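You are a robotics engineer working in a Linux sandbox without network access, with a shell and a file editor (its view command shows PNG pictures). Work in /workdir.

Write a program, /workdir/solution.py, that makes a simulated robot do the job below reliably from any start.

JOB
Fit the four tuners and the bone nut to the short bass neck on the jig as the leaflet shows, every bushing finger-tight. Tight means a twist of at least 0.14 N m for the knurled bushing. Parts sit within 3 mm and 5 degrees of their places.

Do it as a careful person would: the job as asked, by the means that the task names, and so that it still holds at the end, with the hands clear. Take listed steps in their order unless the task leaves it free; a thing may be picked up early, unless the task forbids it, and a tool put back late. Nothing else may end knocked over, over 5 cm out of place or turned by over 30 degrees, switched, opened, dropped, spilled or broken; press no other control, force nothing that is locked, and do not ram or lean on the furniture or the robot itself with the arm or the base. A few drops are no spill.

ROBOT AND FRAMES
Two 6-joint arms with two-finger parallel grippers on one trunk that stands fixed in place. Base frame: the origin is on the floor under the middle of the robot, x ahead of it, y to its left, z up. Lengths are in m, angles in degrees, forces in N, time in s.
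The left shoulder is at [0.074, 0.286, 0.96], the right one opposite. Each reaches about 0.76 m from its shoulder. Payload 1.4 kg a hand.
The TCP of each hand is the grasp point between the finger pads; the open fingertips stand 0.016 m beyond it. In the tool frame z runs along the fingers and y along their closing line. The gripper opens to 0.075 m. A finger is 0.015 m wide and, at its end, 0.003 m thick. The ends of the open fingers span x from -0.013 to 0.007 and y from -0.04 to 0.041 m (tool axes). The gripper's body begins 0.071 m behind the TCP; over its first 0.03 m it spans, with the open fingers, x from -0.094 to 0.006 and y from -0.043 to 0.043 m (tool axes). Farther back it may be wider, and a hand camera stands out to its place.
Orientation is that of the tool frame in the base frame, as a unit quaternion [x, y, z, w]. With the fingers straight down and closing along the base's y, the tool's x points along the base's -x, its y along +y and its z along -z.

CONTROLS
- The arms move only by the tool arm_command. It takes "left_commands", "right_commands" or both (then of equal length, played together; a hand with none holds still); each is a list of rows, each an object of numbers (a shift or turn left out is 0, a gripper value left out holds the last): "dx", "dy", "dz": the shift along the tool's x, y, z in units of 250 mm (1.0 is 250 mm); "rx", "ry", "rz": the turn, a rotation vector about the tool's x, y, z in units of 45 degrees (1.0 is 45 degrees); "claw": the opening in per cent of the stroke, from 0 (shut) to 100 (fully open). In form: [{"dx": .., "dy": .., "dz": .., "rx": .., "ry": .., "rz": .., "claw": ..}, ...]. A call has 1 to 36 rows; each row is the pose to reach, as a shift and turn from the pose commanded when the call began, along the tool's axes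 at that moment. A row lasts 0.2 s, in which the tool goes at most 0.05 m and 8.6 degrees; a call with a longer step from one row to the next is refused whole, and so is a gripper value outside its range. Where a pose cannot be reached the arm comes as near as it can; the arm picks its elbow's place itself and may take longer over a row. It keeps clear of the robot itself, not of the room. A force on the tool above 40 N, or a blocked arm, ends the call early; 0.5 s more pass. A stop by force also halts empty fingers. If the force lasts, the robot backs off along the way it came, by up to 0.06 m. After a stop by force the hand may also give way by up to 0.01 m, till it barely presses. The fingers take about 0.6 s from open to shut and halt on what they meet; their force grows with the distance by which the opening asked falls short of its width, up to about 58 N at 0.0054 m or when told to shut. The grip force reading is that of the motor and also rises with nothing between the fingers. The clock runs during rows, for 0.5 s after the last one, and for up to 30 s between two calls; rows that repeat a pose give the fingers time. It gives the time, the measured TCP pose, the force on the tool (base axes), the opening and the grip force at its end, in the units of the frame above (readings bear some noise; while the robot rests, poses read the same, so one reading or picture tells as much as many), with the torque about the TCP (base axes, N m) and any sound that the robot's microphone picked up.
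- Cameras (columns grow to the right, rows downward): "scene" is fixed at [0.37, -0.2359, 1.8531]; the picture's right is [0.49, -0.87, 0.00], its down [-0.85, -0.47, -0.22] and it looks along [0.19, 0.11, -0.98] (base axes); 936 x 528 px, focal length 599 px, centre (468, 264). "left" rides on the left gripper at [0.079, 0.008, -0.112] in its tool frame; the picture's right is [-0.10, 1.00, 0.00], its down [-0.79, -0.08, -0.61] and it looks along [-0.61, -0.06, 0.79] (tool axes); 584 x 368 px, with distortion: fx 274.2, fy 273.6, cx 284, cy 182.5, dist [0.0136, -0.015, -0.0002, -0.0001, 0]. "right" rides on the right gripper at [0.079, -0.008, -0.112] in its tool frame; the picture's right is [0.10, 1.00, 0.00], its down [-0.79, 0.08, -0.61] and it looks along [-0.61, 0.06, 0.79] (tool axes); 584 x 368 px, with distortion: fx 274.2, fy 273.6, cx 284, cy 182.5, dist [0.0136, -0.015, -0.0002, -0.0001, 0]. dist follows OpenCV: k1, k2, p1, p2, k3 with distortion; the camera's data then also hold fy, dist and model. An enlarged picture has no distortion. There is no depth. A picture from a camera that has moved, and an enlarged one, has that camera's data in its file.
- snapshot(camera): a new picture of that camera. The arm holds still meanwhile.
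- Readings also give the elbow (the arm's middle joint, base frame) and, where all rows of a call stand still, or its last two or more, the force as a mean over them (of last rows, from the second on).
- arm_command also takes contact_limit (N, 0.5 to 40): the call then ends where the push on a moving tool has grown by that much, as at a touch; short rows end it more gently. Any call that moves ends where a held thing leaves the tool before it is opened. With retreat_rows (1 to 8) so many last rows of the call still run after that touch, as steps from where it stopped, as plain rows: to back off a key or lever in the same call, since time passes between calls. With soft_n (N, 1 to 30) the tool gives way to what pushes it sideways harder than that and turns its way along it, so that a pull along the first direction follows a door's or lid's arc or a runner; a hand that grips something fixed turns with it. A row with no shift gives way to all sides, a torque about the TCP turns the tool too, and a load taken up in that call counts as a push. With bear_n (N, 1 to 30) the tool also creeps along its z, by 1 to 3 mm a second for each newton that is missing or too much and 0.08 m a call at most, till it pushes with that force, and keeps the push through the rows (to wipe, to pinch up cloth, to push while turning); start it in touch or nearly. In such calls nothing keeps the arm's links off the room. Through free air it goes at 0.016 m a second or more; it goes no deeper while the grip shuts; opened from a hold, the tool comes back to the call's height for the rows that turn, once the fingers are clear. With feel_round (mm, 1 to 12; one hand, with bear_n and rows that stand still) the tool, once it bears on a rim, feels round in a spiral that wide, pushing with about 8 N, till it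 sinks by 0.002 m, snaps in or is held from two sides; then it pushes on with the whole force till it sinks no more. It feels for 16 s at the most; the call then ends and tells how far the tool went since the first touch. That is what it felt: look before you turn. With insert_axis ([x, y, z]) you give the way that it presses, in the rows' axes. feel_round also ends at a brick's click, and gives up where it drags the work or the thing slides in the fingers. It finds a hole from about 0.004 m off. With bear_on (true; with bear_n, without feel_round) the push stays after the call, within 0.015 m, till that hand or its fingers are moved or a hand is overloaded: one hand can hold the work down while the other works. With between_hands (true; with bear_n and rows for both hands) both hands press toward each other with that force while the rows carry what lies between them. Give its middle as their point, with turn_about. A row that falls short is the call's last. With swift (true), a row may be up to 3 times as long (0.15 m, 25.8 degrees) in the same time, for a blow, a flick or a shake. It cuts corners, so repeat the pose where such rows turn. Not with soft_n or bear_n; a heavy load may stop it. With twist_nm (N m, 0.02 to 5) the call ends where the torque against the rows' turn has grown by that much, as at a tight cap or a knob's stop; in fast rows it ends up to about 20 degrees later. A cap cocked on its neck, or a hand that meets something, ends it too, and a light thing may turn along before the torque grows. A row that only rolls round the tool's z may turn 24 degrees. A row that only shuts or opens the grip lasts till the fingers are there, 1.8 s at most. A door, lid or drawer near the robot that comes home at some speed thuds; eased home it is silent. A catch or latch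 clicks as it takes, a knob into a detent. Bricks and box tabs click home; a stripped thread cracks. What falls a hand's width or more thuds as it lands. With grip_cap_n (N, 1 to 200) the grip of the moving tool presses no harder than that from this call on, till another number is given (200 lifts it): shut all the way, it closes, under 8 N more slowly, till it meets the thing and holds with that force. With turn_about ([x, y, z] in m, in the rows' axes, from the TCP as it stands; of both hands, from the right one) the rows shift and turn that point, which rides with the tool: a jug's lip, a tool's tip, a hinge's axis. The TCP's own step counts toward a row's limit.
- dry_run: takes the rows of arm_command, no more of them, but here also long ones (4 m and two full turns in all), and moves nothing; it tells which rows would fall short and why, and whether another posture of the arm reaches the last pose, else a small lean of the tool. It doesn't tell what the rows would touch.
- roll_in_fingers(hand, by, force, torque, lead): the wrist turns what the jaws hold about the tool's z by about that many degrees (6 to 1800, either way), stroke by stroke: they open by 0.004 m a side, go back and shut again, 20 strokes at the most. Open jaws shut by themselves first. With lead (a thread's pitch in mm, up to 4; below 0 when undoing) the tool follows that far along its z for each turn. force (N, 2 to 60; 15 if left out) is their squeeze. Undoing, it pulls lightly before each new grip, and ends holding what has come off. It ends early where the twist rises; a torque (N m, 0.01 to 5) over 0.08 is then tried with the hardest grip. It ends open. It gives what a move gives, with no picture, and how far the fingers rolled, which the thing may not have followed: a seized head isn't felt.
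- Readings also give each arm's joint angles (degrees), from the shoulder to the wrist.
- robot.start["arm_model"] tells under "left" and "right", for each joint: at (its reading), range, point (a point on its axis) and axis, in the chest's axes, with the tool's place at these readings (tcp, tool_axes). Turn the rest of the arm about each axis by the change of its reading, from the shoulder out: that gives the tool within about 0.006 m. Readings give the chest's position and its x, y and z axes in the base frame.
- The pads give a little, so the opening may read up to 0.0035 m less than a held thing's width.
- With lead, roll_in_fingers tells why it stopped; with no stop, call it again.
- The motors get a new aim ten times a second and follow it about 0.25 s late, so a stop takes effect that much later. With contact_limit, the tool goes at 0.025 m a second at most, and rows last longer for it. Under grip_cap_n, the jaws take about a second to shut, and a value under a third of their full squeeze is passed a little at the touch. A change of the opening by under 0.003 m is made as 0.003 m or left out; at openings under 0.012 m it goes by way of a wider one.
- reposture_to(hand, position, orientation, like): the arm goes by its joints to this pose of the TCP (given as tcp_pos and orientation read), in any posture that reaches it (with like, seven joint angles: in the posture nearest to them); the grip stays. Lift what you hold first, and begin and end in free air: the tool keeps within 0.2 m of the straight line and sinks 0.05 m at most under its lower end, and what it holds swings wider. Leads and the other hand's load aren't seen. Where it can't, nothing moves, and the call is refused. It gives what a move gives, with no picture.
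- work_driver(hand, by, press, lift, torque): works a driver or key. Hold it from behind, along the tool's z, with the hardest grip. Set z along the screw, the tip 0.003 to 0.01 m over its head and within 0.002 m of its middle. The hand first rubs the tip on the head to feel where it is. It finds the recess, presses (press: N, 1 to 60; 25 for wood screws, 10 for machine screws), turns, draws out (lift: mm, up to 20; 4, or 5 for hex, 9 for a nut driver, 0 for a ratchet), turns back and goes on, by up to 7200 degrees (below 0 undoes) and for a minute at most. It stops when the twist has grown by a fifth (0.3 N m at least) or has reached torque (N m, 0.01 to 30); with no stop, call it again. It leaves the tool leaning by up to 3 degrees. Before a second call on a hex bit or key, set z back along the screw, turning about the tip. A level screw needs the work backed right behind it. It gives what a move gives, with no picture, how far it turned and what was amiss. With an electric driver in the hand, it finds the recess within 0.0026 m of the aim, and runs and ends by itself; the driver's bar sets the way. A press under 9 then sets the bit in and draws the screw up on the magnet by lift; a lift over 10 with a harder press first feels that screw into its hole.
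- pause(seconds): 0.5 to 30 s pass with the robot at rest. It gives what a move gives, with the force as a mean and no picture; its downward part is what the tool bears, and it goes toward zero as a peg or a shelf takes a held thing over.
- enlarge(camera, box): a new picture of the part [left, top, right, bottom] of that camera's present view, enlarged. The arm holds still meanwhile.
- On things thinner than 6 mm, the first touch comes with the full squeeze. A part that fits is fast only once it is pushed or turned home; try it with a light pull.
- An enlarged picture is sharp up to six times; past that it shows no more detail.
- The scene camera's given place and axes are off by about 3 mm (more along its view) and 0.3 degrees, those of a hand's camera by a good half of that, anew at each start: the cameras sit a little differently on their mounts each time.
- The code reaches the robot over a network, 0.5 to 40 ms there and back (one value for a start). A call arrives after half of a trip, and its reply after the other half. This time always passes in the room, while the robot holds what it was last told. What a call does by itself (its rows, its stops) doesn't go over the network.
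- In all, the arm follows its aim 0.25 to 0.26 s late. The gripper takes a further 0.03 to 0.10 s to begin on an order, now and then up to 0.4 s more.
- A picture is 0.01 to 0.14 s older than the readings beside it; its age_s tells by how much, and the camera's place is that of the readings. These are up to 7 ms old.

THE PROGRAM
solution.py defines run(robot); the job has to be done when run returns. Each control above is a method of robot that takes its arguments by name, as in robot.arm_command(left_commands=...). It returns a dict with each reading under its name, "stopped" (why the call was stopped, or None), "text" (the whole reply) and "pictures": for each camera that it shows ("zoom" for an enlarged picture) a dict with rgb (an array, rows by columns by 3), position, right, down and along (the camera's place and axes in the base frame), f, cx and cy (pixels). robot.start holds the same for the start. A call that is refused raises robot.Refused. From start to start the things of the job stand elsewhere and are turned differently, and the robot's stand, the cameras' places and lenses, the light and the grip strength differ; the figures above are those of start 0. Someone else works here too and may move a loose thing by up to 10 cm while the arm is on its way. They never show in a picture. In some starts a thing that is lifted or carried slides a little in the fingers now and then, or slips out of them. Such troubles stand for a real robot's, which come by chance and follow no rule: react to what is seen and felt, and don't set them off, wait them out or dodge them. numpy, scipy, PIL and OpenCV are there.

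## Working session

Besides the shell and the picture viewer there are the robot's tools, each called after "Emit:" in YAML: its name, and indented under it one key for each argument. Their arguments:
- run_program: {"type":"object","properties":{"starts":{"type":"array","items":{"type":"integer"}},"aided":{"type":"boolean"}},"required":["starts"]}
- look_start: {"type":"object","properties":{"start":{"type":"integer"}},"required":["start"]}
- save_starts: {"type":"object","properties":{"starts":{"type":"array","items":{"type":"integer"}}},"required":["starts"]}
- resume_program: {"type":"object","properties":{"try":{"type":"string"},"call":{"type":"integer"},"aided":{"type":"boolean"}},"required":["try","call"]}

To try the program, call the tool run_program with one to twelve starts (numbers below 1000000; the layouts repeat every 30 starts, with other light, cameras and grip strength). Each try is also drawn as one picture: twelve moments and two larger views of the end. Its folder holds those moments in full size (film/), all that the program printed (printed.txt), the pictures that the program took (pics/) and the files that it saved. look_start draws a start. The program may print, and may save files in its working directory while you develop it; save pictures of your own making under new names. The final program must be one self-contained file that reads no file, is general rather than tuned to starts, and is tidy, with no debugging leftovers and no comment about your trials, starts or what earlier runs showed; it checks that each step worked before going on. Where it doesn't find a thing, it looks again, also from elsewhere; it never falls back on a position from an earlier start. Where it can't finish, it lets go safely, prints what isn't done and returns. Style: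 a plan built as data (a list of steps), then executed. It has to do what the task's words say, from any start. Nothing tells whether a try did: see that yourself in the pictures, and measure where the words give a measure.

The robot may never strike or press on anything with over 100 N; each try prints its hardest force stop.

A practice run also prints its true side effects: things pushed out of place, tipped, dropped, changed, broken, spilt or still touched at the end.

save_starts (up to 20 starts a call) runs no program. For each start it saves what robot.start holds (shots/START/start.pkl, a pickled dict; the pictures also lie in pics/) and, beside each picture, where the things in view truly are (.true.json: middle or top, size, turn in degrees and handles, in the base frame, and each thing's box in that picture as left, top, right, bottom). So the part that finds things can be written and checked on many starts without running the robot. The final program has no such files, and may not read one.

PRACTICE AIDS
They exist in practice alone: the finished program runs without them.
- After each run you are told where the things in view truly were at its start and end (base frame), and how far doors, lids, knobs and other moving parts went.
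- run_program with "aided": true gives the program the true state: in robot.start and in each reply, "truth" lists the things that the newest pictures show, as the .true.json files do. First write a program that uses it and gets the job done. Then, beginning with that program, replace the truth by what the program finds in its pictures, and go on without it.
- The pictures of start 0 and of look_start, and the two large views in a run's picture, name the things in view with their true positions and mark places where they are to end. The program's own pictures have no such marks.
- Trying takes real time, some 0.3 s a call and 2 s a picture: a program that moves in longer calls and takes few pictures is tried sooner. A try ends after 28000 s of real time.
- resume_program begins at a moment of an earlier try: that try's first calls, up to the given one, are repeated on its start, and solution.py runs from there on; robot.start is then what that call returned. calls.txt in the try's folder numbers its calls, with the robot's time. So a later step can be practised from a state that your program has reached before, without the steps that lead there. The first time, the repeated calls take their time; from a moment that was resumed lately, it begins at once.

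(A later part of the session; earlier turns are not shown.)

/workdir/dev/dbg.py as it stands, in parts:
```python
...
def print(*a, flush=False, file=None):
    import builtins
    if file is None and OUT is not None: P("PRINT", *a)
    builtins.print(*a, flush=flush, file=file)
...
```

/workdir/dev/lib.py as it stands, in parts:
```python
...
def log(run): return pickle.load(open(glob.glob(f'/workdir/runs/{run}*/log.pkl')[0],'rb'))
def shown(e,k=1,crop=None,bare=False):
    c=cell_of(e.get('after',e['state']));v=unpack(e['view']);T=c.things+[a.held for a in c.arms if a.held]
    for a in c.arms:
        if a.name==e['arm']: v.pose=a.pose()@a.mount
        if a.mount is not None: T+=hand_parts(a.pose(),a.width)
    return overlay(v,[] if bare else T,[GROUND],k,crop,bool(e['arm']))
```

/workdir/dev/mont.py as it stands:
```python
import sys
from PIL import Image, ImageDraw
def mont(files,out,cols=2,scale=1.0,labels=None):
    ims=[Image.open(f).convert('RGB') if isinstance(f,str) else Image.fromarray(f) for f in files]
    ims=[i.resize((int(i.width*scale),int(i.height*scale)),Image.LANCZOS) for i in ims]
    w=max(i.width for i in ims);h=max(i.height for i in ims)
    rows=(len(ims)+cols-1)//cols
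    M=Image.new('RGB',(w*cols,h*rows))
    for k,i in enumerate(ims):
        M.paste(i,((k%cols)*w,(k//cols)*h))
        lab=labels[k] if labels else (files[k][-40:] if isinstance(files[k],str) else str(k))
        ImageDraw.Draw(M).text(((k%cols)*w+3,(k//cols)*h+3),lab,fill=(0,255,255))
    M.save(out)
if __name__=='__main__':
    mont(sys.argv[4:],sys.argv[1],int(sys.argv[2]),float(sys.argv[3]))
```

```bash
cd /workdir; cat dev/dbg.py dev/e11.py dev/e10.py dev/show.py dev/lib.py dev/build.py; ls runs | tail -20; ls runs/026_start5
```

```text
import pickle, time, copy, os, traceback
np.set_printoptions(linewidth=200, suppress=True, precision=1)
LOG = []
class Spy:
    def __init__(s, robot):
        s.r, s.n, s.t, s.truth, s.start, s.Refused, s.last = robot, 0, 0.0, None, robot.start, robot.Refused, robot.start
    def __getattr__(s, name):
        def call(**k):
            s.n += 1
            r = getattr(s.r, name)(**k)
            if "time_s" in r: s.t = r["time_s"]; s.last = r
            if r.get("truth"): s.truth = r["truth"]
            t = r.get("text", "")
            if r.get("stopped") or "sound" in t.lower() or "heard" in t.lower():
                P("  !", r.get("stopped"), [l for l in t.split("\n") if "sound" in l.lower() or "heard" in l.lower()])
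            return r
        return call
SPY = None
def P(*a):
    print("[%d %.0fs]" % (SPY.n, SPY.t), *a, flush=True, file=OUT)
OUT = None
def six(g): return np.r_[g[:3] / MM, g[3:] / DEG]
def pack(view):
    return dict(jpg=cv2.imencode(".jpg", view.rgb, [1, 95])[1], pose=view.pose.copy(), focal=view.focal, centre=view.centre, bend=view.bend)
def state(cell):
    ids = {id(t): k for k, t in cell.fitted.items()}
    return dict(loose=[(t.kind, t.pose.copy()) for t in cell.loose], fitted={k: t.pose.copy() for k, t in cell.fitted.items()},
        walls=[(t.kind, t.pose.copy()) for t in cell.walls],
        arms=[dict({k: copy.deepcopy(v) for k, v in a.__dict__.items() if k not in ("robot", "held")}, held=a.held and a.held.kind) for a in cell.arms])
def restore(cell, st):
    cell.loose = [Thing(*t) for t in st["loose"]]; cell.walls = [Thing(*t) for t in st["walls"]]
    cell.fitted = {k: Thing(k[0], p) for k, p in st["fitted"].items()}
    for a, d in zip(cell.arms, st["arms"]):
        a.__dict__.update(copy.deepcopy(d)); a.adrift = d.get("adrift", False)
        if a.held: a.held = Thing(a.held, a.pose() @ a.grip)
def note(cell, tag, arm=None, view=None, **k):
    LOG.append(dict(tag=tag, n=SPY.n, t=SPY.t, arm=arm and arm.name, view=view and pack(view), state=state(cell), truth=SPY.truth, **k))
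SENDS = []
def dump(): pickle.dump(LOG, open("log.pkl", "wb")); pickle.dump(SENDS, open("sends.pkl", "wb"))
_send = Arm.send
def send(self, aims, width=None, hold=2, pace=1.0, **k):
    import sys
    d = dict(n=SPY.n + 1, side=self.side, q0=self.q.copy(), aim0=self.aim.copy(), aims=np.array(aims), load=self.load, held=self.held and self.held.kind, by=[sys._getframe(i).f_code.co_name for i in (1, 2, 3)], bias=self.bias.copy(), pace=pace, hold=hold)
    try: _send(self, aims, width, hold, pace, **k)
    except Halt:
        P("  HALT", SPY.last["text"].replace("\n", " | ")[:int(os.environ.get("HL", 260))]); raise
    SENDS.append(dict(d, q1=self.q.copy(), width=self.width, force=SPY.last[self.name + "_ft_force"], moment=SPY.last[self.name + "_moment"]))
Arm.send = send
def resume(robot, table):
    """table: [(run, call)]; picks the entry whose joint readings match the start."""
    cell = begin(robot)
    if os.getcwd().startswith("/tmp/mock"): return None
    import glob
    best = None
    for run, n in table:
        L = pickle.load(open(glob.glob("/workdir/runs/%s*/log.pkl" % run)[0], "rb")); e = [e for e in L if e["n"] == n][-1]
        d = max(np.abs(d["q"] - a.q).max() for d, a in zip(e["state"]["arms"], cell.arms)) + abs(e["t"] - robot.start["time_s"])
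        if best is None or d < best[0]: best = d, run, n, e
    d, run, n, e = best
    restore(cell, e.get("after", e["state"])); SPY.n = n
    for a in cell.arms: a.read(robot.start)
    cell.scene = View(robot.snapshot(camera="scene")["pictures"]["scene"]); SPY.n += 1
    P("resumed", run, n, "off %.2f" % d); return cell
_look, _refit, _close_up, _settle, _learn = Cell.look, Cell.refit, Cell.close_up, Arm.settle, Arm.learn
_Fit = Fit.__init__
LASTFIT = []
def fit_init(self, *a, **k):
    _Fit(self, *a, **k); LASTFIT[:] = [self]
Fit.__init__ = fit_init
def look(self, arm, *a, **k):
    before, t0, hv = arm.pose() , time.process_time(), self.hand_view
    seen = []
    self.hand_view = lambda arm: seen.append(hv(arm)) or seen[0]
    try:
        view = _look(self, arm, *a, **k)
    finally:
        del self.hand_view
        f = LASTFIT[0]
        P("look", arm.name[0], six(gap(arm.pose(), before)), "q %.2f n %d cpu %.1f" % (f.quality, f.count, time.process_time() - t0))
        note(self, "look", arm, seen[0])
    return view
def refit(self, arm, views, things, *a, **k):
    thing = things[0]; before = thing.pose
    q = _refit(self, arm, views, things, *a, **k)
    P(" refit", thing.kind, six(gap(thing.pose, before)), "q %.2f n %d" % (q, LASTFIT[0].count), "at", (apply(inverse(self.jig.pose), thing.place)) / MM)
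    if LOG and LOG[-1]["n"] == SPY.n: LOG[-1]["after"] = state(self)
    return q
def close_up(self, place):
    view = _close_up(self, place); note(self, "zoom", None, view); return view
def settle(self, target, tolerance, point=PAD, hover=None, tries=TRIMS):
    m = self.miss(target, point, hover)[0]
    n = _settle(self, target, tolerance, point, hover, tries)
    P(" settle", six(m), *(("->", six(self.miss(target, point, hover)[0]), n, "steps", "FAILED" * (n == tries)) if n else ()))
    return n
Cell.look, Cell.refit, Cell.close_up, Arm.settle = look, refit, close_up, settle
def begin(robot):
    global SPY, OUT
    SPY = Spy(robot); OUT = None if os.getcwd().startswith("/tmp/mock") else open("log.txt", "w")
    return Cell(SPY)
_leg, _fingers, _press = Planner.leg, Arm.fingers, Arm.press
def leg(self, goal):
    t0 = time.process_time(); l = _leg(self, goal)
    def d(T): return "%.0f,%.0f y%.0f l%.0f" % (T[0, 3] / MM, T[1, 3] / MM, np.arctan2(-T[0, 1], T[1, 1]) / DEG, 180 - slant(T))
    P("LEG", self.part.kind, l.arm.name, d(self.part.pose @ l.grip), "->", d(l.goal @ l.grip), "w", l.hold.width, "tilt", l.tilt, "last" if l.last else "stage", "cost %.1f cpu %.1f" % (l.cost, time.process_time() - t0))
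    return l
def fingers(self, width, *a, **k):
    self.mock_width = MOCKW[0]
    _fingers(self, width, *a, **k); P(" fingers %.1f -> %.1f  %.0f N" % (width / MM, self.width / MM, SPY.last[self.name + "_grip_force"]))
def press(arm, *a, **k):
    b = arm.pose(); _press(arm, *a, **k); P(" press", six(gap(arm.pose(), b)), "of %.1f" % (a[0] / MM), "F", SPY.last[arm.name + "_ft_force"], "part", arm.held and (arm.held.place - [0, 0, BENCH]) / MM)
MOCKW = [0]
_take = take
def take(cell, part, leg):
    MOCKW[0] = leg.hold.width * MM
    return _take(cell, part, leg)
Planner.leg, Arm.fingers, Arm.press = leg, fingers, press

_neck_leg = neck_leg
def neck_leg(cell, neck, seat):
    t0 = time.process_time(); l = _neck_leg(cell, neck, seat); g = l.grip; MOCKW[0] = l.hold.width * MM
    P("LEG neck", l.arm.name, "y %.0f cant %.0f lean %.0f roll %d width %.1f cost %.1f cpu %.1f" % (apply(g, PAD)[1] / MM, np.arctan2(g[0, 2], -g[2, 2]) / DEG, np.arcsin(g[1, 2]) / DEG, l.tilt, l.hold.width, l.cost, time.process_time() - t0))
    return l
_inspect_neck = inspect_neck
def inspect_neck(cell, arm, *a):
    h = _inspect_neck(cell, arm, *a)
    seat = cell.jig.pose @ shift(z=CORK_TOP * MM) @ shift(*HEAD_MIDDLE)
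    P("  head", six(gap(arm.held.pose @ shift(*HEAD_MIDDLE), seat)), "w %.1f" % (arm.width / MM), "F", SPY.last[arm.name + "_ft_force"], "lag", arm.aim - arm.q)
    return h

_stroke, _straddle, _back = Spanner.stroke, Spanner.straddle, Spanner.swing_back
def straddle(self):
    MOCKW[0] = self.arm.mock_width = 0.02
    g = self.grips
    P("SWEEP", self.arm.name, "lean %.0f yaw %.0f..%.0f" % (180 - slant(g[0]), *[np.arctan2(-T[0, 1], T[1, 1]) / DEG for T in (g[0], g[-1])]))
    _straddle(self)
def swing_back(self):
    n = SPY.n; _back(self); self.m0 = six(self.arm.miss(self.bushing.pose @ self.grips[0], PAD)[0])[:3], (SPY.n - n) // 2
def stroke(self, force, length=None):
    arm = self.arm
    r = _stroke(self, force, length)
    P("STROKE f%d" % force, "short" if length else "long", "w %.1f" % (arm.width / MM), "start", *self.m0, "trim", self.trim / MM, "end", six(arm.miss(self.bushing.pose @ self.grips[:length][-1], PAD)[0])[:3], "h %.1f" % (self.height / MM), "twist", r and "%.2f" % r)
    if os.getcwd().startswith("/tmp/mock") and force == 200 and self.height < 1e-4: return 0.3
    return r
Spanner.stroke, Spanner.straddle, Spanner.swing_back = stroke, straddle, swing_back
_carry_out, _survey, _run = carry_out, Cell.survey, run
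def print(*a, flush=False, file=None):
    import builtins
    if file is None and OUT is not None: P("PRINT", *a)
    builtins.print(*a, flush=flush, file=file)
def carry_out(cell, step):
    P("STEP", step.name); note(cell, "step", step=step.name)
    r = _carry_out(cell, step); dump(); return r
def survey(self):
    try: _survey(self)
    finally: P("SURVEY", collections.Counter(t.kind for t in self.loose).most_common())
Cell.survey = survey
_panorama = Cell.panorama
def panorama(self):
    v = _panorama(self); note(self, "panorama", None, v); return v
Cell.panorama = panorama
_nfa = nut_from_above
def nut_from_above(cell):
    n = _nfa(cell); P("NUT", n and apply(inverse(cell.jig.pose), n.place) / MM, "q %.2f n %d" % (LASTFIT[0].quality, LASTFIT[0].count)); return n
def run_from(cell, first=0, last=None, skip=()):
    try:
        left = list(itertools.dropwhile(lambda step: carry_out(cell, step), [s for s in PLAN[first:last] if s.action not in skip]))
        for arm in cell.arms:
            with contextlib.suppress(Setback, SPY.Refused): stand_down(cell, arm)
        P("LEFT", [s.name for s in left]); note(cell, "end")
    except Exception:
        traceback.print_exc()
    dump()
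def run(robot):
    run_from(begin(robot))
def run(robot):
    run_from(begin(robot), skip=(tighten,))
def zoom(cell, arm, point, size=(146, 92)):
    view = cell.look(arm, list(cell.fitted.values()))
    c = np.clip(view.project(point) - np.array(size) / 2, 0, view.size - size).astype(int)
    pic = cell.robot.enlarge(camera=arm.name, box=[*c.tolist(), *(c + size).tolist()])["pictures"]["zoom"]
    z = View(pic); raw = View(cell.robot.snapshot(camera=arm.name)["pictures"][arm.name])
    P("zoom", z.size, z.focal, z.centre, six(gap(z.pose, raw.pose)))
    z.pose = view.pose @ inverse(raw.pose) @ z.pose
    note(cell, "hzoom", arm, z)
def run(robot):
    cell = resume(robot, [("024_start3", 103)]); arm = cell.arms[0]
    zoom(cell, arm, arm.held.place + [0, 0, .012]); zoom(cell, arm, arm.held.place + [0, 0, .04])
    arm.rise(0.02)
    zoom(cell, arm, arm.held.place + [0, 0, .012]); zoom(cell, arm, arm.held.place + [0, 0, .04])
    dump()
"""show.py RUN cols k crop|- bare calls..."""
from lib import *
L=log(sys.argv[1]);cols=int(sys.argv[2]);k=int(sys.argv[3]);crop=None if sys.argv[4]=='-' else list(map(int,sys.argv[4].split(',')));want=list(map(int,sys.argv[6:]))
E=[e for e in L if e['view'] and e['n'] in want]
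mont([shown(e,k,crop if e['arm'] else None,int(sys.argv[5])) if e['arm'] else cv2.resize(shown(e,1,None,int(sys.argv[5])),(584,330)) for e in E],'/tmp/a.png',cols,labels=[str(e['n']) for e in E])
import glob,pickle,json,time,sys
for _f in sorted(glob.glob('/workdir/src/*.py')): exec(compile(open(_f).read(),_f,'exec'))
from PIL import Image
from mont import mont
np.set_printoptions(linewidth=200,suppress=True,precision=2)
def truth(s): return json.load(open(f'/workdir/shots/{s}/pics/000_scene.true.json'))['things']
def overlay(view,things,others=(),k=1,crop=None,flip=False,spacing=4):
    im=view.rgb.clip(0,255).astype(np.uint8)
    im=cv2.resize(im,None,fx=k,fy=k,interpolation=cv2.INTER_CUBIC)
    e=Edges(view,list(things),list(others),spacing)
    if len(e.points):
        f,c=e.offsets(np.eye(4),2)
        for p,ff,cc in zip(view.project(e.points),f,c):
            col=(0,255,0) if cc>0.3 and abs(ff)<1 else (255,0,0) if cc>0.3 else (0,80,255)
            x,y=int(p[0]*k),int(p[1]*k); im[max(y-(k>1),0):y+1,max(x-(k>1),0):x+1]=col
    if crop is not None: im=im[crop[1]*k:crop[3]*k,crop[0]*k:crop[2]*k]
    return np.ascontiguousarray(im[::-1,::-1] if flip else im)
def flat(view,z,x0,x1,y0,y1,res):
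    X,Y=np.meshgrid(np.arange(x1,x0,-res),np.arange(y1,y0,-res),indexing='ij')
    return view.colours(view.project(np.stack([X,Y,np.full_like(X,z)],-1)),0.3).astype(np.uint8)
def from_truth(T):
    out=[]
    for t in T:
        c=t['centre'];n=t['name'];y=t['yaw']
        if n=='short bass neck': out.append(Thing('neck',standing(c[0],c[1],y+90)@shift(0.0175,0.2645)))
        if n=='bass tuner': out.append(Thing('tuner',standing(c[0],c[1],y+90)@shift(-0.0205)))
        if n=='washer': out.append(Thing('washer',standing(c[0],c[1],0,0.015)))
        if n=='knurled bushing': out.append(Thing('bushing',standing(c[0],c[1])))
        if n=='bone nut': out.append(Thing('nut',standing(c[0],c[1],y+90)))
    w=[t for t in out if t.kind=='washer']
    out.append(Thing('rest',standing(*w[0].place[:2],np.degrees(np.arctan2(*(w[0].place-w[-1].place)[[1,0]]))-90)))
    return out
BENCHT=Thing('bench',standing(0.6,0))
def unpack(d):
    v=View.__new__(View);v.rgb=cv2.imdecode(d['jpg'],1);v.size=np.array(v.rgb.shape[1::-1]);v.focal,v.centre,v.bend,v.pose,v.blurred=d['focal'],d['centre'],d['bend'],d['pose'].copy(),{}
    return v
def cell_of(st):
    c=Cell.__new__(Cell);c.loose=[Thing(*t) for t in st['loose']];c.walls=[Thing(*t) for t in st['walls']];c.fitted={k:Thing(k[0],p) for k,p in st['fitted'].items()};c.arms=[]
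    for d in st['arms']:
        a=Arm.__new__(Arm);a.__dict__.update(d);c.arms.append(a)
        if a.held: a.held=Thing(a.held,a.pose()@a.grip)
    return c
def log(run): return pickle.load(open(glob.glob(f'/workdir/runs/{run}*/log.pkl')[0],'rb'))
def shown(e,k=1,crop=None,bare=False):
    c=cell_of(e.get('after',e['state']));v=unpack(e['view']);T=c.things+[a.held for a in c.arms if a.held]
    for a in c.arms:
        if a.name==e['arm']: v.pose=a.pose()@a.mount
        if a.mount is not None: T+=hand_parts(a.pose(),a.width)
    return overlay(v,[] if bare else T,[GROUND],k,crop,bool(e['arm']))
import glob,sys
s=''.join(open(f).read().rstrip('\n')+'\n\n\n' for f in sorted(glob.glob('/workdir/src/*.py')))
for extra in sys.argv[1:]: s+=open(extra).read()+'\n\n'
open('/workdir/solution.py','w').write(s.rstrip('\n')+'\n')
compile(s,'solution.py','exec');print('built',s.count('\n'),'lines')
017_start1
018_start1
019_start1
020_start1
021_start1
022_start1
023_start1
024_start0
024_start2
024_start3
024_start9
025_start3
026_start0
026_start10
026_start11
026_start4
026_start5
026_start6
026_start7
026_start8
calls.txt
film
film.png
log.pkl
log.txt
pics
printed.txt
sends.pkl
solution.py
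```

```bash
cd /workdir/runs; for s in 0 4 5 6 7 8 10 11; do echo "=== $s"; grep -n -B3 "does not show" 026_start$s/log.txt | grep -E "look|PRINT" | cut -c1-170; done
```

```text
=== 0
=== 4
18-[33 48s] look l [ 0.8  0.4  0.3  0.  -0.1  0. ] q 0.09 n 709 cpu 0.9
19:[33 48s] PRINT tuner 1 in its pocket: the left camera does not show what it should
277-[329 432s] look l [-2.5 -0.3 -0.4 -0.1  0.2 -0. ] q 0.13 n 175 cpu 0.7
278:[329 432s] PRINT the neck over the posts: the left camera does not show what it should
=== 5
197-[201 251s] look l [-0.2 -0.6 -0.2 -0.1 -0.   0.1] q 0.20 n 301 cpu 1.2
198:[201 251s] PRINT washer 1 on its post: the left camera does not show what it should
213-[228 290s] look l [ 0.5  0.1 -0.3 -0.1 -0.1  0.1] q 0.17 n 378 cpu 1.2
214:[228 290s] PRINT washer 1 on its post: the left camera does not show what it should
264-[291 378s] look l [-0.1 -0.6 -0.4 -0.  -0.1  0.1] q 0.10 n 403 cpu 1.4
265:[291 378s] PRINT washer 2 on its post: the left camera does not show what it should
329-[367 495s] look l [ 0.1  0.5 -0.1 -0.  -0.1  0. ] q 0.14 n 438 cpu 1.8
330:[367 495s] PRINT washer 4 on its post: the left camera does not show what it should
345-[395 539s] look l [ 0.   0.3 -0.2 -0.1 -0.1  0.1] q 0.14 n 472 cpu 1.3
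346:[395 539s] PRINT washer 4 on its post: the left camera does not show what it should
=== 6
237-[299 429s] look l [ 0.7 -0.1  0.2  0.  -0.  -0. ] q 0.09 n 321 cpu 1.2
238:[299 429s] PRINT washer 1 on its post: the left camera does not show what it should
=== 7
205-[217 282s] look l [ 5.  -0.5  0.9 -0.  -0.4 -0. ] q 0.36 n 443 cpu 0.7
206:[217 282s] PRINT washer 3 on its post: the left camera does not show what it should
338-[412 558s] look l [-1.  -1.4  0.1 -0.1  0.   0.2] q 0.03 n 123 cpu 0.3
339:[412 558s] PRINT bushing 4 on its post: the left camera does not show what it should
343-[427 584s] look l [-0. -0.  0. -0.  0.  0.] q 0.04 n 180 cpu 0.4
344:[427 584s] PRINT bushing 4 on its post: the left camera does not show what it should
348-[442 608s] look l [-0. -0.  0. -0.  0.  0.] q 0.02 n 149 cpu 0.4
349:[442 608s] PRINT bushing 4 on its post: the left camera does not show what it should
353-[457 634s] look l [-0. -0.  0. -0.  0.  0.] q 0.02 n 153 cpu 0.7
354:[457 634s] PRINT bushing 4 on its post: the left camera does not show what it should
=== 8
=== 10
=== 11
115-[131 172s] look l [0.2 0.6 0.2 0.1 0.3 0.2] q 0.77 n 729 cpu 0.3
117-[133 174s] look l [ 0.2  0.   0.  -0.  -0.  -0. ] q 0.17 n 706 cpu 0.8
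118:[133 174s] PRINT tuner 3 in its pocket: the left camera does not show what it should
```

```bash
cd /workdir/runs; for s in 0 4 5 6 7 8 10 11; do echo "=== $s"; grep " look " 026_start$s/log.txt | sed -E 's/.* q ([0-9.]+) n.*/\1/' | python -c "
import sys,numpy as np
a=np.array([float(x) for x in sys.stdin]);print(len(a),np.percentile(a,[0,5,25,50,75,100]))"; done
```

```text
=== 0
150 [0.24 0.64 0.66 0.7  0.75 0.94]
=== 4
86 [0.     0.6525 0.74   0.75   0.77   0.92  ]
=== 5
103 [0.1   0.525 0.67  0.73  0.75  0.83 ]
=== 6
69 [0.   0.59 0.67 0.7  0.76 0.83]
=== 7
98 [0.02   0.598  0.7225 0.76   0.78   0.86  ]
=== 8
84 [0.57  0.633 0.71  0.75  0.78  0.84 ]
=== 10
118 [0.59  0.65  0.74  0.785 0.81  0.86 ]
=== 11
86 [0.17   0.6725 0.7325 0.76   0.78   0.85  ]
```

```bash
cd /workdir/dev; cat > t50.py <<'E'
from lib import *
items=[('026_start4',33),('026_start4',329),('026_start5',201),('026_start5',228),('026_start5',291),('026_start6',299),('026_start7',217),('026_start7',412),('026_start11',133)]
ims=[]
for r,n in items:
    e=[e for e in log(r) if e['n']==n and e['view']][0]
    ims.append(shown(e,1))
mont(ims,'/tmp/a.png',3,labels=[f'{r} {n}' for r,n in items])
E
python t50.py
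```

```text
(no output)
```

View /tmp/a.png

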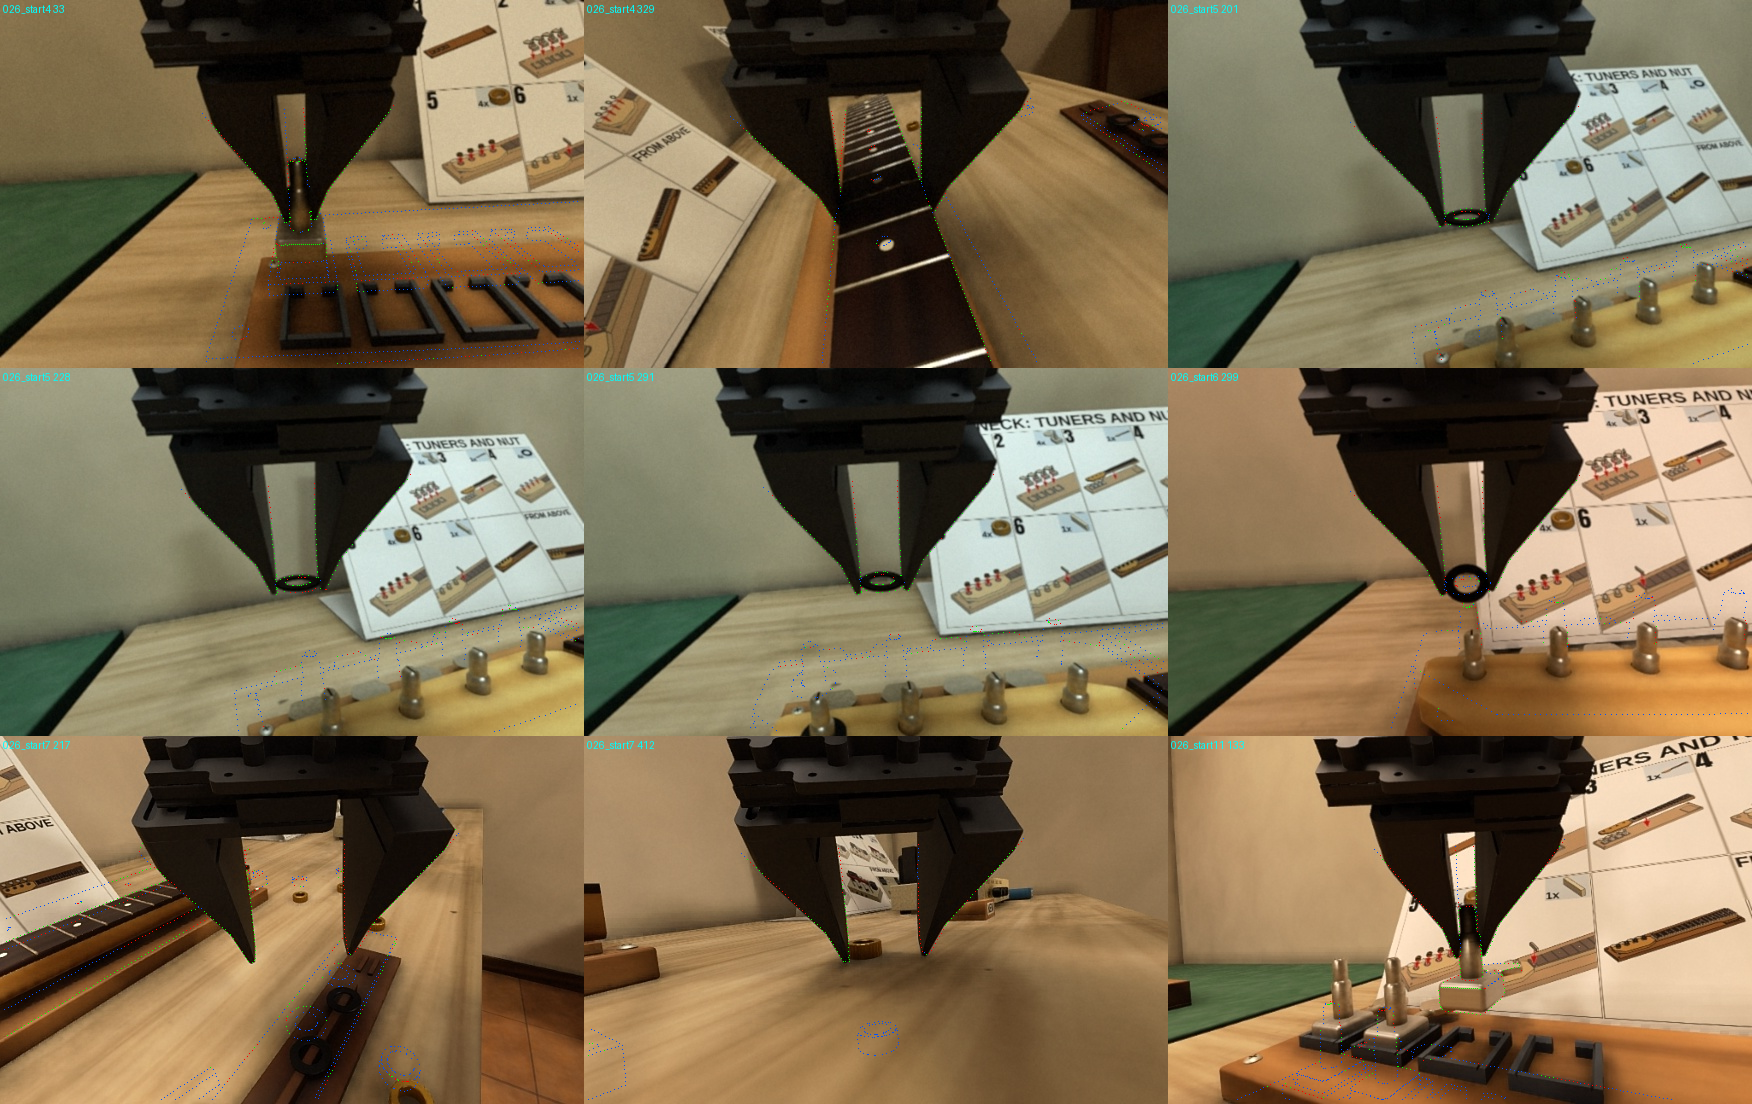

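```bash
cd /workdir/runs; sed -n 1,45p 026_start4/log.txt | cut -c1-190; echo ......; sed -n 105,122p 026_start11/log.txt | cut -c1-190; echo .....; sed -n 180,218p 026_start5/log.txt | cut -c1-190
```

```text
[0 0s] STEP tuner 1 in its pocket
[12 4s] SURVEY [('washer', 4), ('tuner', 4), ('bushing', 4), ('neck', 1), ('rest', 1), ('nut', 1)]
[12 4s] LEG tuner left 520,541 y5 l36 -> 666,414 y-0 l36 w 11.8 tilt 0.0 last cost 0.7 cpu 1.9
[14 19s] look l [ 5.7 -5.6  4.   2.2  5.5  0.3] q 0.73 n 1127 cpu 0.9
[16 23s] look l [ 0.5  2.5 -3.2  0.   0.7  0. ] q 0.80 n 932 cpu 0.4
[18 26s] look l [ 0.5 -0.  -0.2  0.   0.1  0.2] q 0.83 n 950 cpu 0.3
[18 26s] LEG tuner left 521,541 y11 l28 -> 668,414 y6 l28 w 11.8 tilt 0.0 last cost 0.6 cpu 2.2
[20 31s] look l [ 1.8  0.2  2.4 -0.3 -0.3  0.2] q 0.82 n 590 cpu 0.4
[20 31s]  refit tuner [ 0.3 -0.   0.   0.   0.  -0.1] q 0.59 n 123 at [-146.2  127.4   -0. ]
[21 32s]  settle [ 2.1 -3.6 -2.4  0.1  0.2 -0.5] -> [ 0.1 -1.1 -3.  -0.1  0.2  0. ] 1 steps 
[23 34s] look l [ 0.8 -1.3  0.2 -0.1  0.1 -0. ] q 0.82 n 596 cpu 0.6
[23 34s]  refit tuner [-0.9  0.3  0.   0.  -0.   0.4] q 0.63 n 134 at [-147.1  127.7   -0. ]
[25 37s]  settle [-1.9  0.3 -6.2 -0.1  0.4  0.4] -> [ 0.1  1.2  0.8 -0.1  0.4  0.2] 2 steps 
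[26 40s]  fingers 4.8 -> 10.9  36 N
[29 44s] look l [-20.8  -6.9 -23.1  -0.5   2.4  -0.5] q 0.82 n 644 cpu 0.8
[29 44s]  refit tuner [ 0.3  0.   1.  -0.1 -0.3  0.3] q 0.72 n 100 at [-21.2 -12.3  28.2]
[32 48s]  settle [22.3 12.5  2.8  0.6 -1.5  0.8] -> [ 0.4  0.7 -0.3 -0.9  1.3  0.6] 3 steps 
[33 48s] look l [ 0.8  0.4  0.3  0.  -0.1  0. ] q 0.09 n 709 cpu 0.9
[33 48s] PRINT tuner 1 in its pocket: the left camera does not show what it should
[35 52s] look l [ 2.3  1.3  0.9  0.1 -0.2  0. ] q 0.00 n 0 cpu 0.8
[35 52s]  refit tuner [ 0.5  0.8  2.5  0.  -0.1 -0.3] q 0.58 n 109 at [-140.3  134.5   28. ]
[38 57s]  settle [  0.8  -2.  -13.    0.5  -1.2  -0.4] -> [-0.6 -1.3 -1.   0.7 -0.3  1. ] 3 steps 
[39 59s]  press [ -5.8  -3.4 -17.5  -1.    1.7   0. ] of 16.0 F [-2.4, -1.0, -0.1] part [522.2 542.3  -1.5]
[41 61s]  fingers 26.9 -> 27.1  0 N
[52 67s] SURVEY [('washer', 4), ('tuner', 4), ('bushing', 4), ('neck', 1), ('rest', 1), ('nut', 1)]
[52 67s] LEG tuner left 527,544 y6 l32 -> 667,414 y-0 l32 w 11.8 tilt 0.0 last cost 0.6 cpu 1.7
[54 80s] look l [ 3.6 -1.5  2.2  0.1 -0.2  0.3] q 0.83 n 633 cpu 0.4
[54 80s]  refit tuner [-0.9  0.4 -0.   0.  -0.  -0.1] q 0.64 n 125 at [-140.9  130.8   -0. ]
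[54 80s]  settle [-0.8  2.4  0.   0.  -0.3 -0.4]
[56 82s] look l [ 0.6 -0.2  0.7  0.  -0.  -0. ] q 0.76 n 588 cpu 0.3
[56 82s]  refit tuner [-0.6  0.1  0.  -0.  -0.  -0.1] q 0.64 n 135 at [-141.5  130.9   -0. ]
[57 84s]  settle [-2.   3.2 -4.7 -0.1 -0.2 -0.5] -> [-0.3  0.1 -0.2  0.1 -0.1  0.1] 1 steps 
[58 86s]  fingers 4.8 -> 10.9  35 N
[61 90s] look l [ 4.4  1.6 10.  -0.1 -0.7 -0.1] q 0.75 n 718 cpu 0.4
[61 90s]  refit tuner [ 0.3  0.2  1.   0.2 -0.1 -0.4] q 0.48 n 108 at [ 4.8 -2.8 58.3]
[65 95s]  settle [  2.4   4.5 -27.3   0.4  -1.8   0.9] -> [ 0.   0.6 -2.6 -0.7  0.6 -0.4] 4 steps 
[66 95s] look l [ 4.2  1.5  5.7  0.2 -0.4  0.1] q 0.74 n 716 cpu 0.2
[66 95s]  refit tuner [-0.1  0.1 -0.3  0.   0.  -0.2] q 0.52 n 106 at [ 6.8  1.6 39.1]
[70 100s]  settle [-3.  -0.8 -8.1 -0.8  0.6 -0.3] -> [ 0.6  0.1 -1.4 -0.5  0.  -0.2] 4 steps 
[71 100s] look l [ 0.8  0.   1.4  0.1 -0.2  0. ] q 0.75 n 724 cpu 0.2
[71 100s]  refit tuner [ 0.  -0.  -0.1 -0.  -0.1 -0.2] q 0.62 n 111 at [ 2.6  0.5 33.7]
[71 100s]  settle [-0.   0.1 -2.7 -0.6  0.2  0. ]
[72 103s]  press [ -2.   -0.4 -12.1  -0.2   0.9  -0. ] of 15.7 F [-2.9, -0.5, 2.2] part [670.6 413.9  21.5]
[73 103s] look l [ 0.6  0.1  1.9  0.  -0.2  0. ] q 0.77 n 737 cpu 0.2
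[73 103s]  refit tuner [ 0.1  0.1 -0.   0.  -0.2  0.1] q 0.72 n 104 at [ 0.9  0.2 23.4]
......
[115 155s] look l [-3.9 -4.1  0.5 -0.2 -0.1  0. ] q 0.81 n 765 cpu 0.3
[115 155s]  refit tuner [ 0.   0.3 -0.3  0.1 -0.5  0.4] q 0.67 n 126 at [ -1.2 -96.8  52.2]
[124 166s]  settle [  8.7   5.  -21.2   0.1  -1.2   0.7] -> [-0.1  0.2  0.5 -0.8  0.5 -0.1] 9 steps 
[125 166s] look l [-1.8 -0.3 -0.9  0.1 -0.1  0. ] q 0.74 n 761 cpu 0.2
[125 166s]  refit tuner [-0.1 -0.1  0.3 -0.2  0.1 -0. ] q 0.73 n 123 at [  0.2 -91.1  29.9]
[128 169s]  settle [ 1.5  0.7  1.1 -0.7  0.5 -0.1] -> [-0.8  0.6  0.2 -0.9  1.1 -0.1] 3 steps 
[129 169s] look l [-0.1 -0.2  0.5 -0.1 -0.1 -0. ] q 0.76 n 772 cpu 0.3
[129 169s]  refit tuner [-0.1 -0.1  0.1 -0.2  0.  -0.1] q 0.70 n 124 at [  2.7 -91.4  31.4]
[129 169s]  settle [-0.6  0.9 -0.4 -0.7  1.2  0. ]
[130 172s]  press [-1.6 -0.2 -7.9  0.2  0.7 -0. ] of 13.4 F [-2.2, 0.7, 1.8] part [704.4 220.1  23.4]
[131 172s] look l [0.2 0.6 0.2 0.1 0.3 0.2] q 0.77 n 729 cpu 0.3
[131 172s]  refit tuner [-0.1  0.  -0.   0.1  0.2  0.1] q 0.74 n 126 at [  0.4 -90.8  23.6]
[133 174s] look l [ 0.2  0.   0.  -0.  -0.  -0. ] q 0.17 n 706 cpu 0.8
[133 174s] PRINT tuner 3 in its pocket: the left camera does not show what it should
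[135 181s] look l [ 4.5  3.2  0.2  0.1 -0.4 -0.2] q 0.74 n 633 cpu 0.3
[135 181s]  refit tuner [ 0.1  0.3  0.7  0.6 -0.4 -0.3] q 0.74 n 126 at [-223.4 -180.9   20. ]
[136 183s]  settle [ 3.3 -5.5 -5.  -1.7 -0.9  0.5] -> [-1.2 -1.2 -2.2 -0.3  0.3  0.6] 1 steps 
[137 185s]  press [ -5.4   0.4 -16.5   0.3   1.6  -0.1] of 17.2 F [-2.0, 0.7, 1.5] part [477.2 126.8   0.6]
.....
[183 226s] look l [-0.1  0.1 -0.1 -0.   0.  -0. ] q 0.69 n 241 cpu 0.3
[184 226s]  refit neck [ 0.1 -0.1  0.2 -0.  -0.  -0. ] q 0.72 n 1049 at [-1.9  1.3 58. ]
[184 226s]   head [-2.   1.1 31.9  1.7 -2.4  0.1] w 45.1 F [-3.1, 1.9, -2.2] lag [ 0.  -0.  -0.9 -3.2 -0.1 -0.5]
[186 229s] look l [-0.2 -0.   0.1 -0.   0.   0. ] q 0.60 n 229 cpu 0.2
[187 229s]  refit neck [  4.8  -0.5 -12.5  -2.3  -0.   -0.9] q 0.67 n 877 at [ 1.5  0.2 22.7]
[187 229s]   head [ 0.9  0.4 -0.4 -0.8 -2.  -0.2] w 45.1 F [-5.9, 0.9, -0.2] lag [-0.1  0.7 -1.1 -4.4 -0.  -1.3]
[189 232s]  fingers 57.9 -> 58.0  0 N
[191 234s] look l [ 1.  -0.4  0.5 -0.  -0.3  0.2] q 0.67 n 576 cpu 0.2
[191 234s] STEP washer 1 on its post
[191 234s] LEG washer left 439,161 y-52 l40 -> 655,414 y-12 l40 w 24.0 tilt 0.0 last cost 1.2 cpu 1.2
[193 238s] look l [-1.6  0.3 -0.7  0.2  0.2 -0.2] q 0.74 n 758 cpu 0.4
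[193 238s]  refit rest [ 0.  -0.3 -0.  -0.   0.   0.2] q 0.69 n 318 at [-217.4 -255.5    0. ]
[194 240s]  settle [ 4.2  0.4  1.6 -0.4 -0.5  1. ] -> [ 0.   0.6 -0.4 -0.1  0.3  0. ] 1 steps 
[196 242s] look l [ 0.8  0.3  0.4 -0.  -0.   0. ] q 0.67 n 598 cpu 0.3
[196 242s]  refit rest [-0.5 -0.7 -0.  -0.   0.   0.1] q 0.61 n 256 at [-217.9 -256.2    0. ]
[197 243s]  settle [-4.3  0.3 -6.   0.   1.1  0. ] -> [-1.   0.3  0.1  0.1 -0.1 -0.5] 1 steps 
[198 246s]  fingers 17.0 -> 22.5  18 N
[201 251s] look l [-0.2 -0.6 -0.2 -0.1 -0.   0.1] q 0.20 n 301 cpu 1.2
[201 251s] PRINT washer 1 on its post: the left camera does not show what it should
[203 255s] look l [-0.7 -0.5  0.3  0.   0.1 -0. ] q 0.74 n 634 cpu 0.4
[203 255s]  refit washer [ 0.1  0.1 -0.1 -0.  -0.1  0. ] q 0.68 n 46 at [-218.1 -254.1   33.5]
[205 258s]  settle [ 9.4 -4.5 -3.5 -0.6 -2.5 -0.1] -> [-1.1 -1.3 -2.4 -0.1  0.1  0.1] 2 steps 
[206 260s]  press [ -7.8   2.2 -17.3   0.6   2.5   0. ] of 17.4 F [-1.9, 0.5, 3.0] part [443.3 158.1  14.9]
[208 263s]  fingers 38.5 -> 38.6  0 N
[219 269s] SURVEY [('washer', 4), ('bushing', 4), ('rest', 1), ('nut', 1)]
[219 269s] LEG washer left 441,163 y-58 l40 -> 655,414 y-12 l40 w 24.0 tilt 0.0 last cost 1.2 cpu 1.1
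[221 279s] look l [-0.8  0.3 -0.6  0.1  0.1 -0.1] q 0.75 n 719 cpu 0.4
[221 279s]  refit rest [ 0.3 -0.1 -0.  -0.   0.   0.2] q 0.74 n 312 at [-217.1 -255.4    0. ]
[221 279s]  settle [-0.3 -1.1  2.9 -0.2 -0.2  0. ]
[223 281s] look l [ 0.6  0.1  0.7 -0.  -0.1 -0. ] q 0.68 n 518 cpu 0.2
[223 281s]  refit rest [-0.5 -0.5 -0.  -0.   0.   0.1] q 0.62 n 221 at [-217.6 -255.8    0. ]
[224 282s]  settle [-4.9 -0.2 -6.1  0.   1.   0.3] -> [-0.7  0.8  0.7  0.2 -0.4 -0.1] 1 steps 
[225 286s]  fingers 17.0 -> 23.0  19 N
[228 290s] look l [ 0.5  0.1 -0.3 -0.1 -0.1  0.1] q 0.17 n 378 cpu 1.2
[228 290s] PRINT washer 1 on its post: the left camera does not show what it should
[230 295s] look l [-0.1 -0.2  0.3 -0.   0.1 -0. ] q 0.74 n 565 cpu 0.4
[230 295s]  refit washer [ 0.  -0.   0.1 -0.1 -0.1 -0. ] q 0.71 n 47 at [-219.3 -254.1   34.7]
[231 296s]  settle [12.3 -2.9 -4.7 -0.6 -2.7  0. ] -> [ 0.  -0.3 -3.7  0.1  0.2 -0.1] 1 steps 
[232 298s]  press [ -8.1   2.1 -18.8   0.5   2.5   0. ] of 18.7 F [-1.1, -0.3, 2.8] part [443.5 158.7  14.8]
```

```bash
cd /workdir/runs; cat ../dev/t40.py; sed -n 28,36p 026_start4/calls.txt | cut -c1-200; ls 026_start4/pics | head; cat 026_start4/printed.txt | head -30
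```

```text
from lib import *
np.set_printoptions(precision=2,linewidth=220,formatter={'float':lambda x:'%5.2f'%x if abs(x)>0.045 else '    .'})
def show(r,a,b):
    S=pickle.load(open(glob.glob(f'/workdir/runs/{r}*/sends.pkl')[0],'rb'))
    for s in S:
        if a<=s['n']<=b: print(s['n'],s['by'][0][:6].ljust(6),'q2 %3.0f'%s['q0'][2],'daim',s['aims'][-1]-s['aim0'],'moved',s['q1']-s['q0'],'lag',s['aims'][-1]-s['q1'],'bias',s['bias'][1:4])
if __name__=='__main__':
    show(sys.argv[1],int(sys.argv[2]),int(sys.argv[3]))
28 44.0 s arm_command
29 44.1 s snapshot
30 46.2 s arm_command
31 47.3 s arm_command
32 48.5 s arm_command
33 48.5 s snapshot
34 52.4 s arm_command
35 52.5 s snapshot
36 54.5 s arm_command
000_left.json
000_left.png
000_right.json
000_right.png
000_scene.json
000_scene.png
003_scene.json
003_scene.png
004_zoom.json
004_zoom.png
tuner 1 in its pocket: the left camera does not show what it should
tuner 3 in its pocket: the tuner does not go into its place
the neck over the posts: the left camera does not show what it should
the neck over the posts: no loose neck is to be seen
the neck over the posts: no loose neck is to be seen
the neck over the posts: no loose neck is to be seen
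the neck over the posts: no loose neck is to be seen
```

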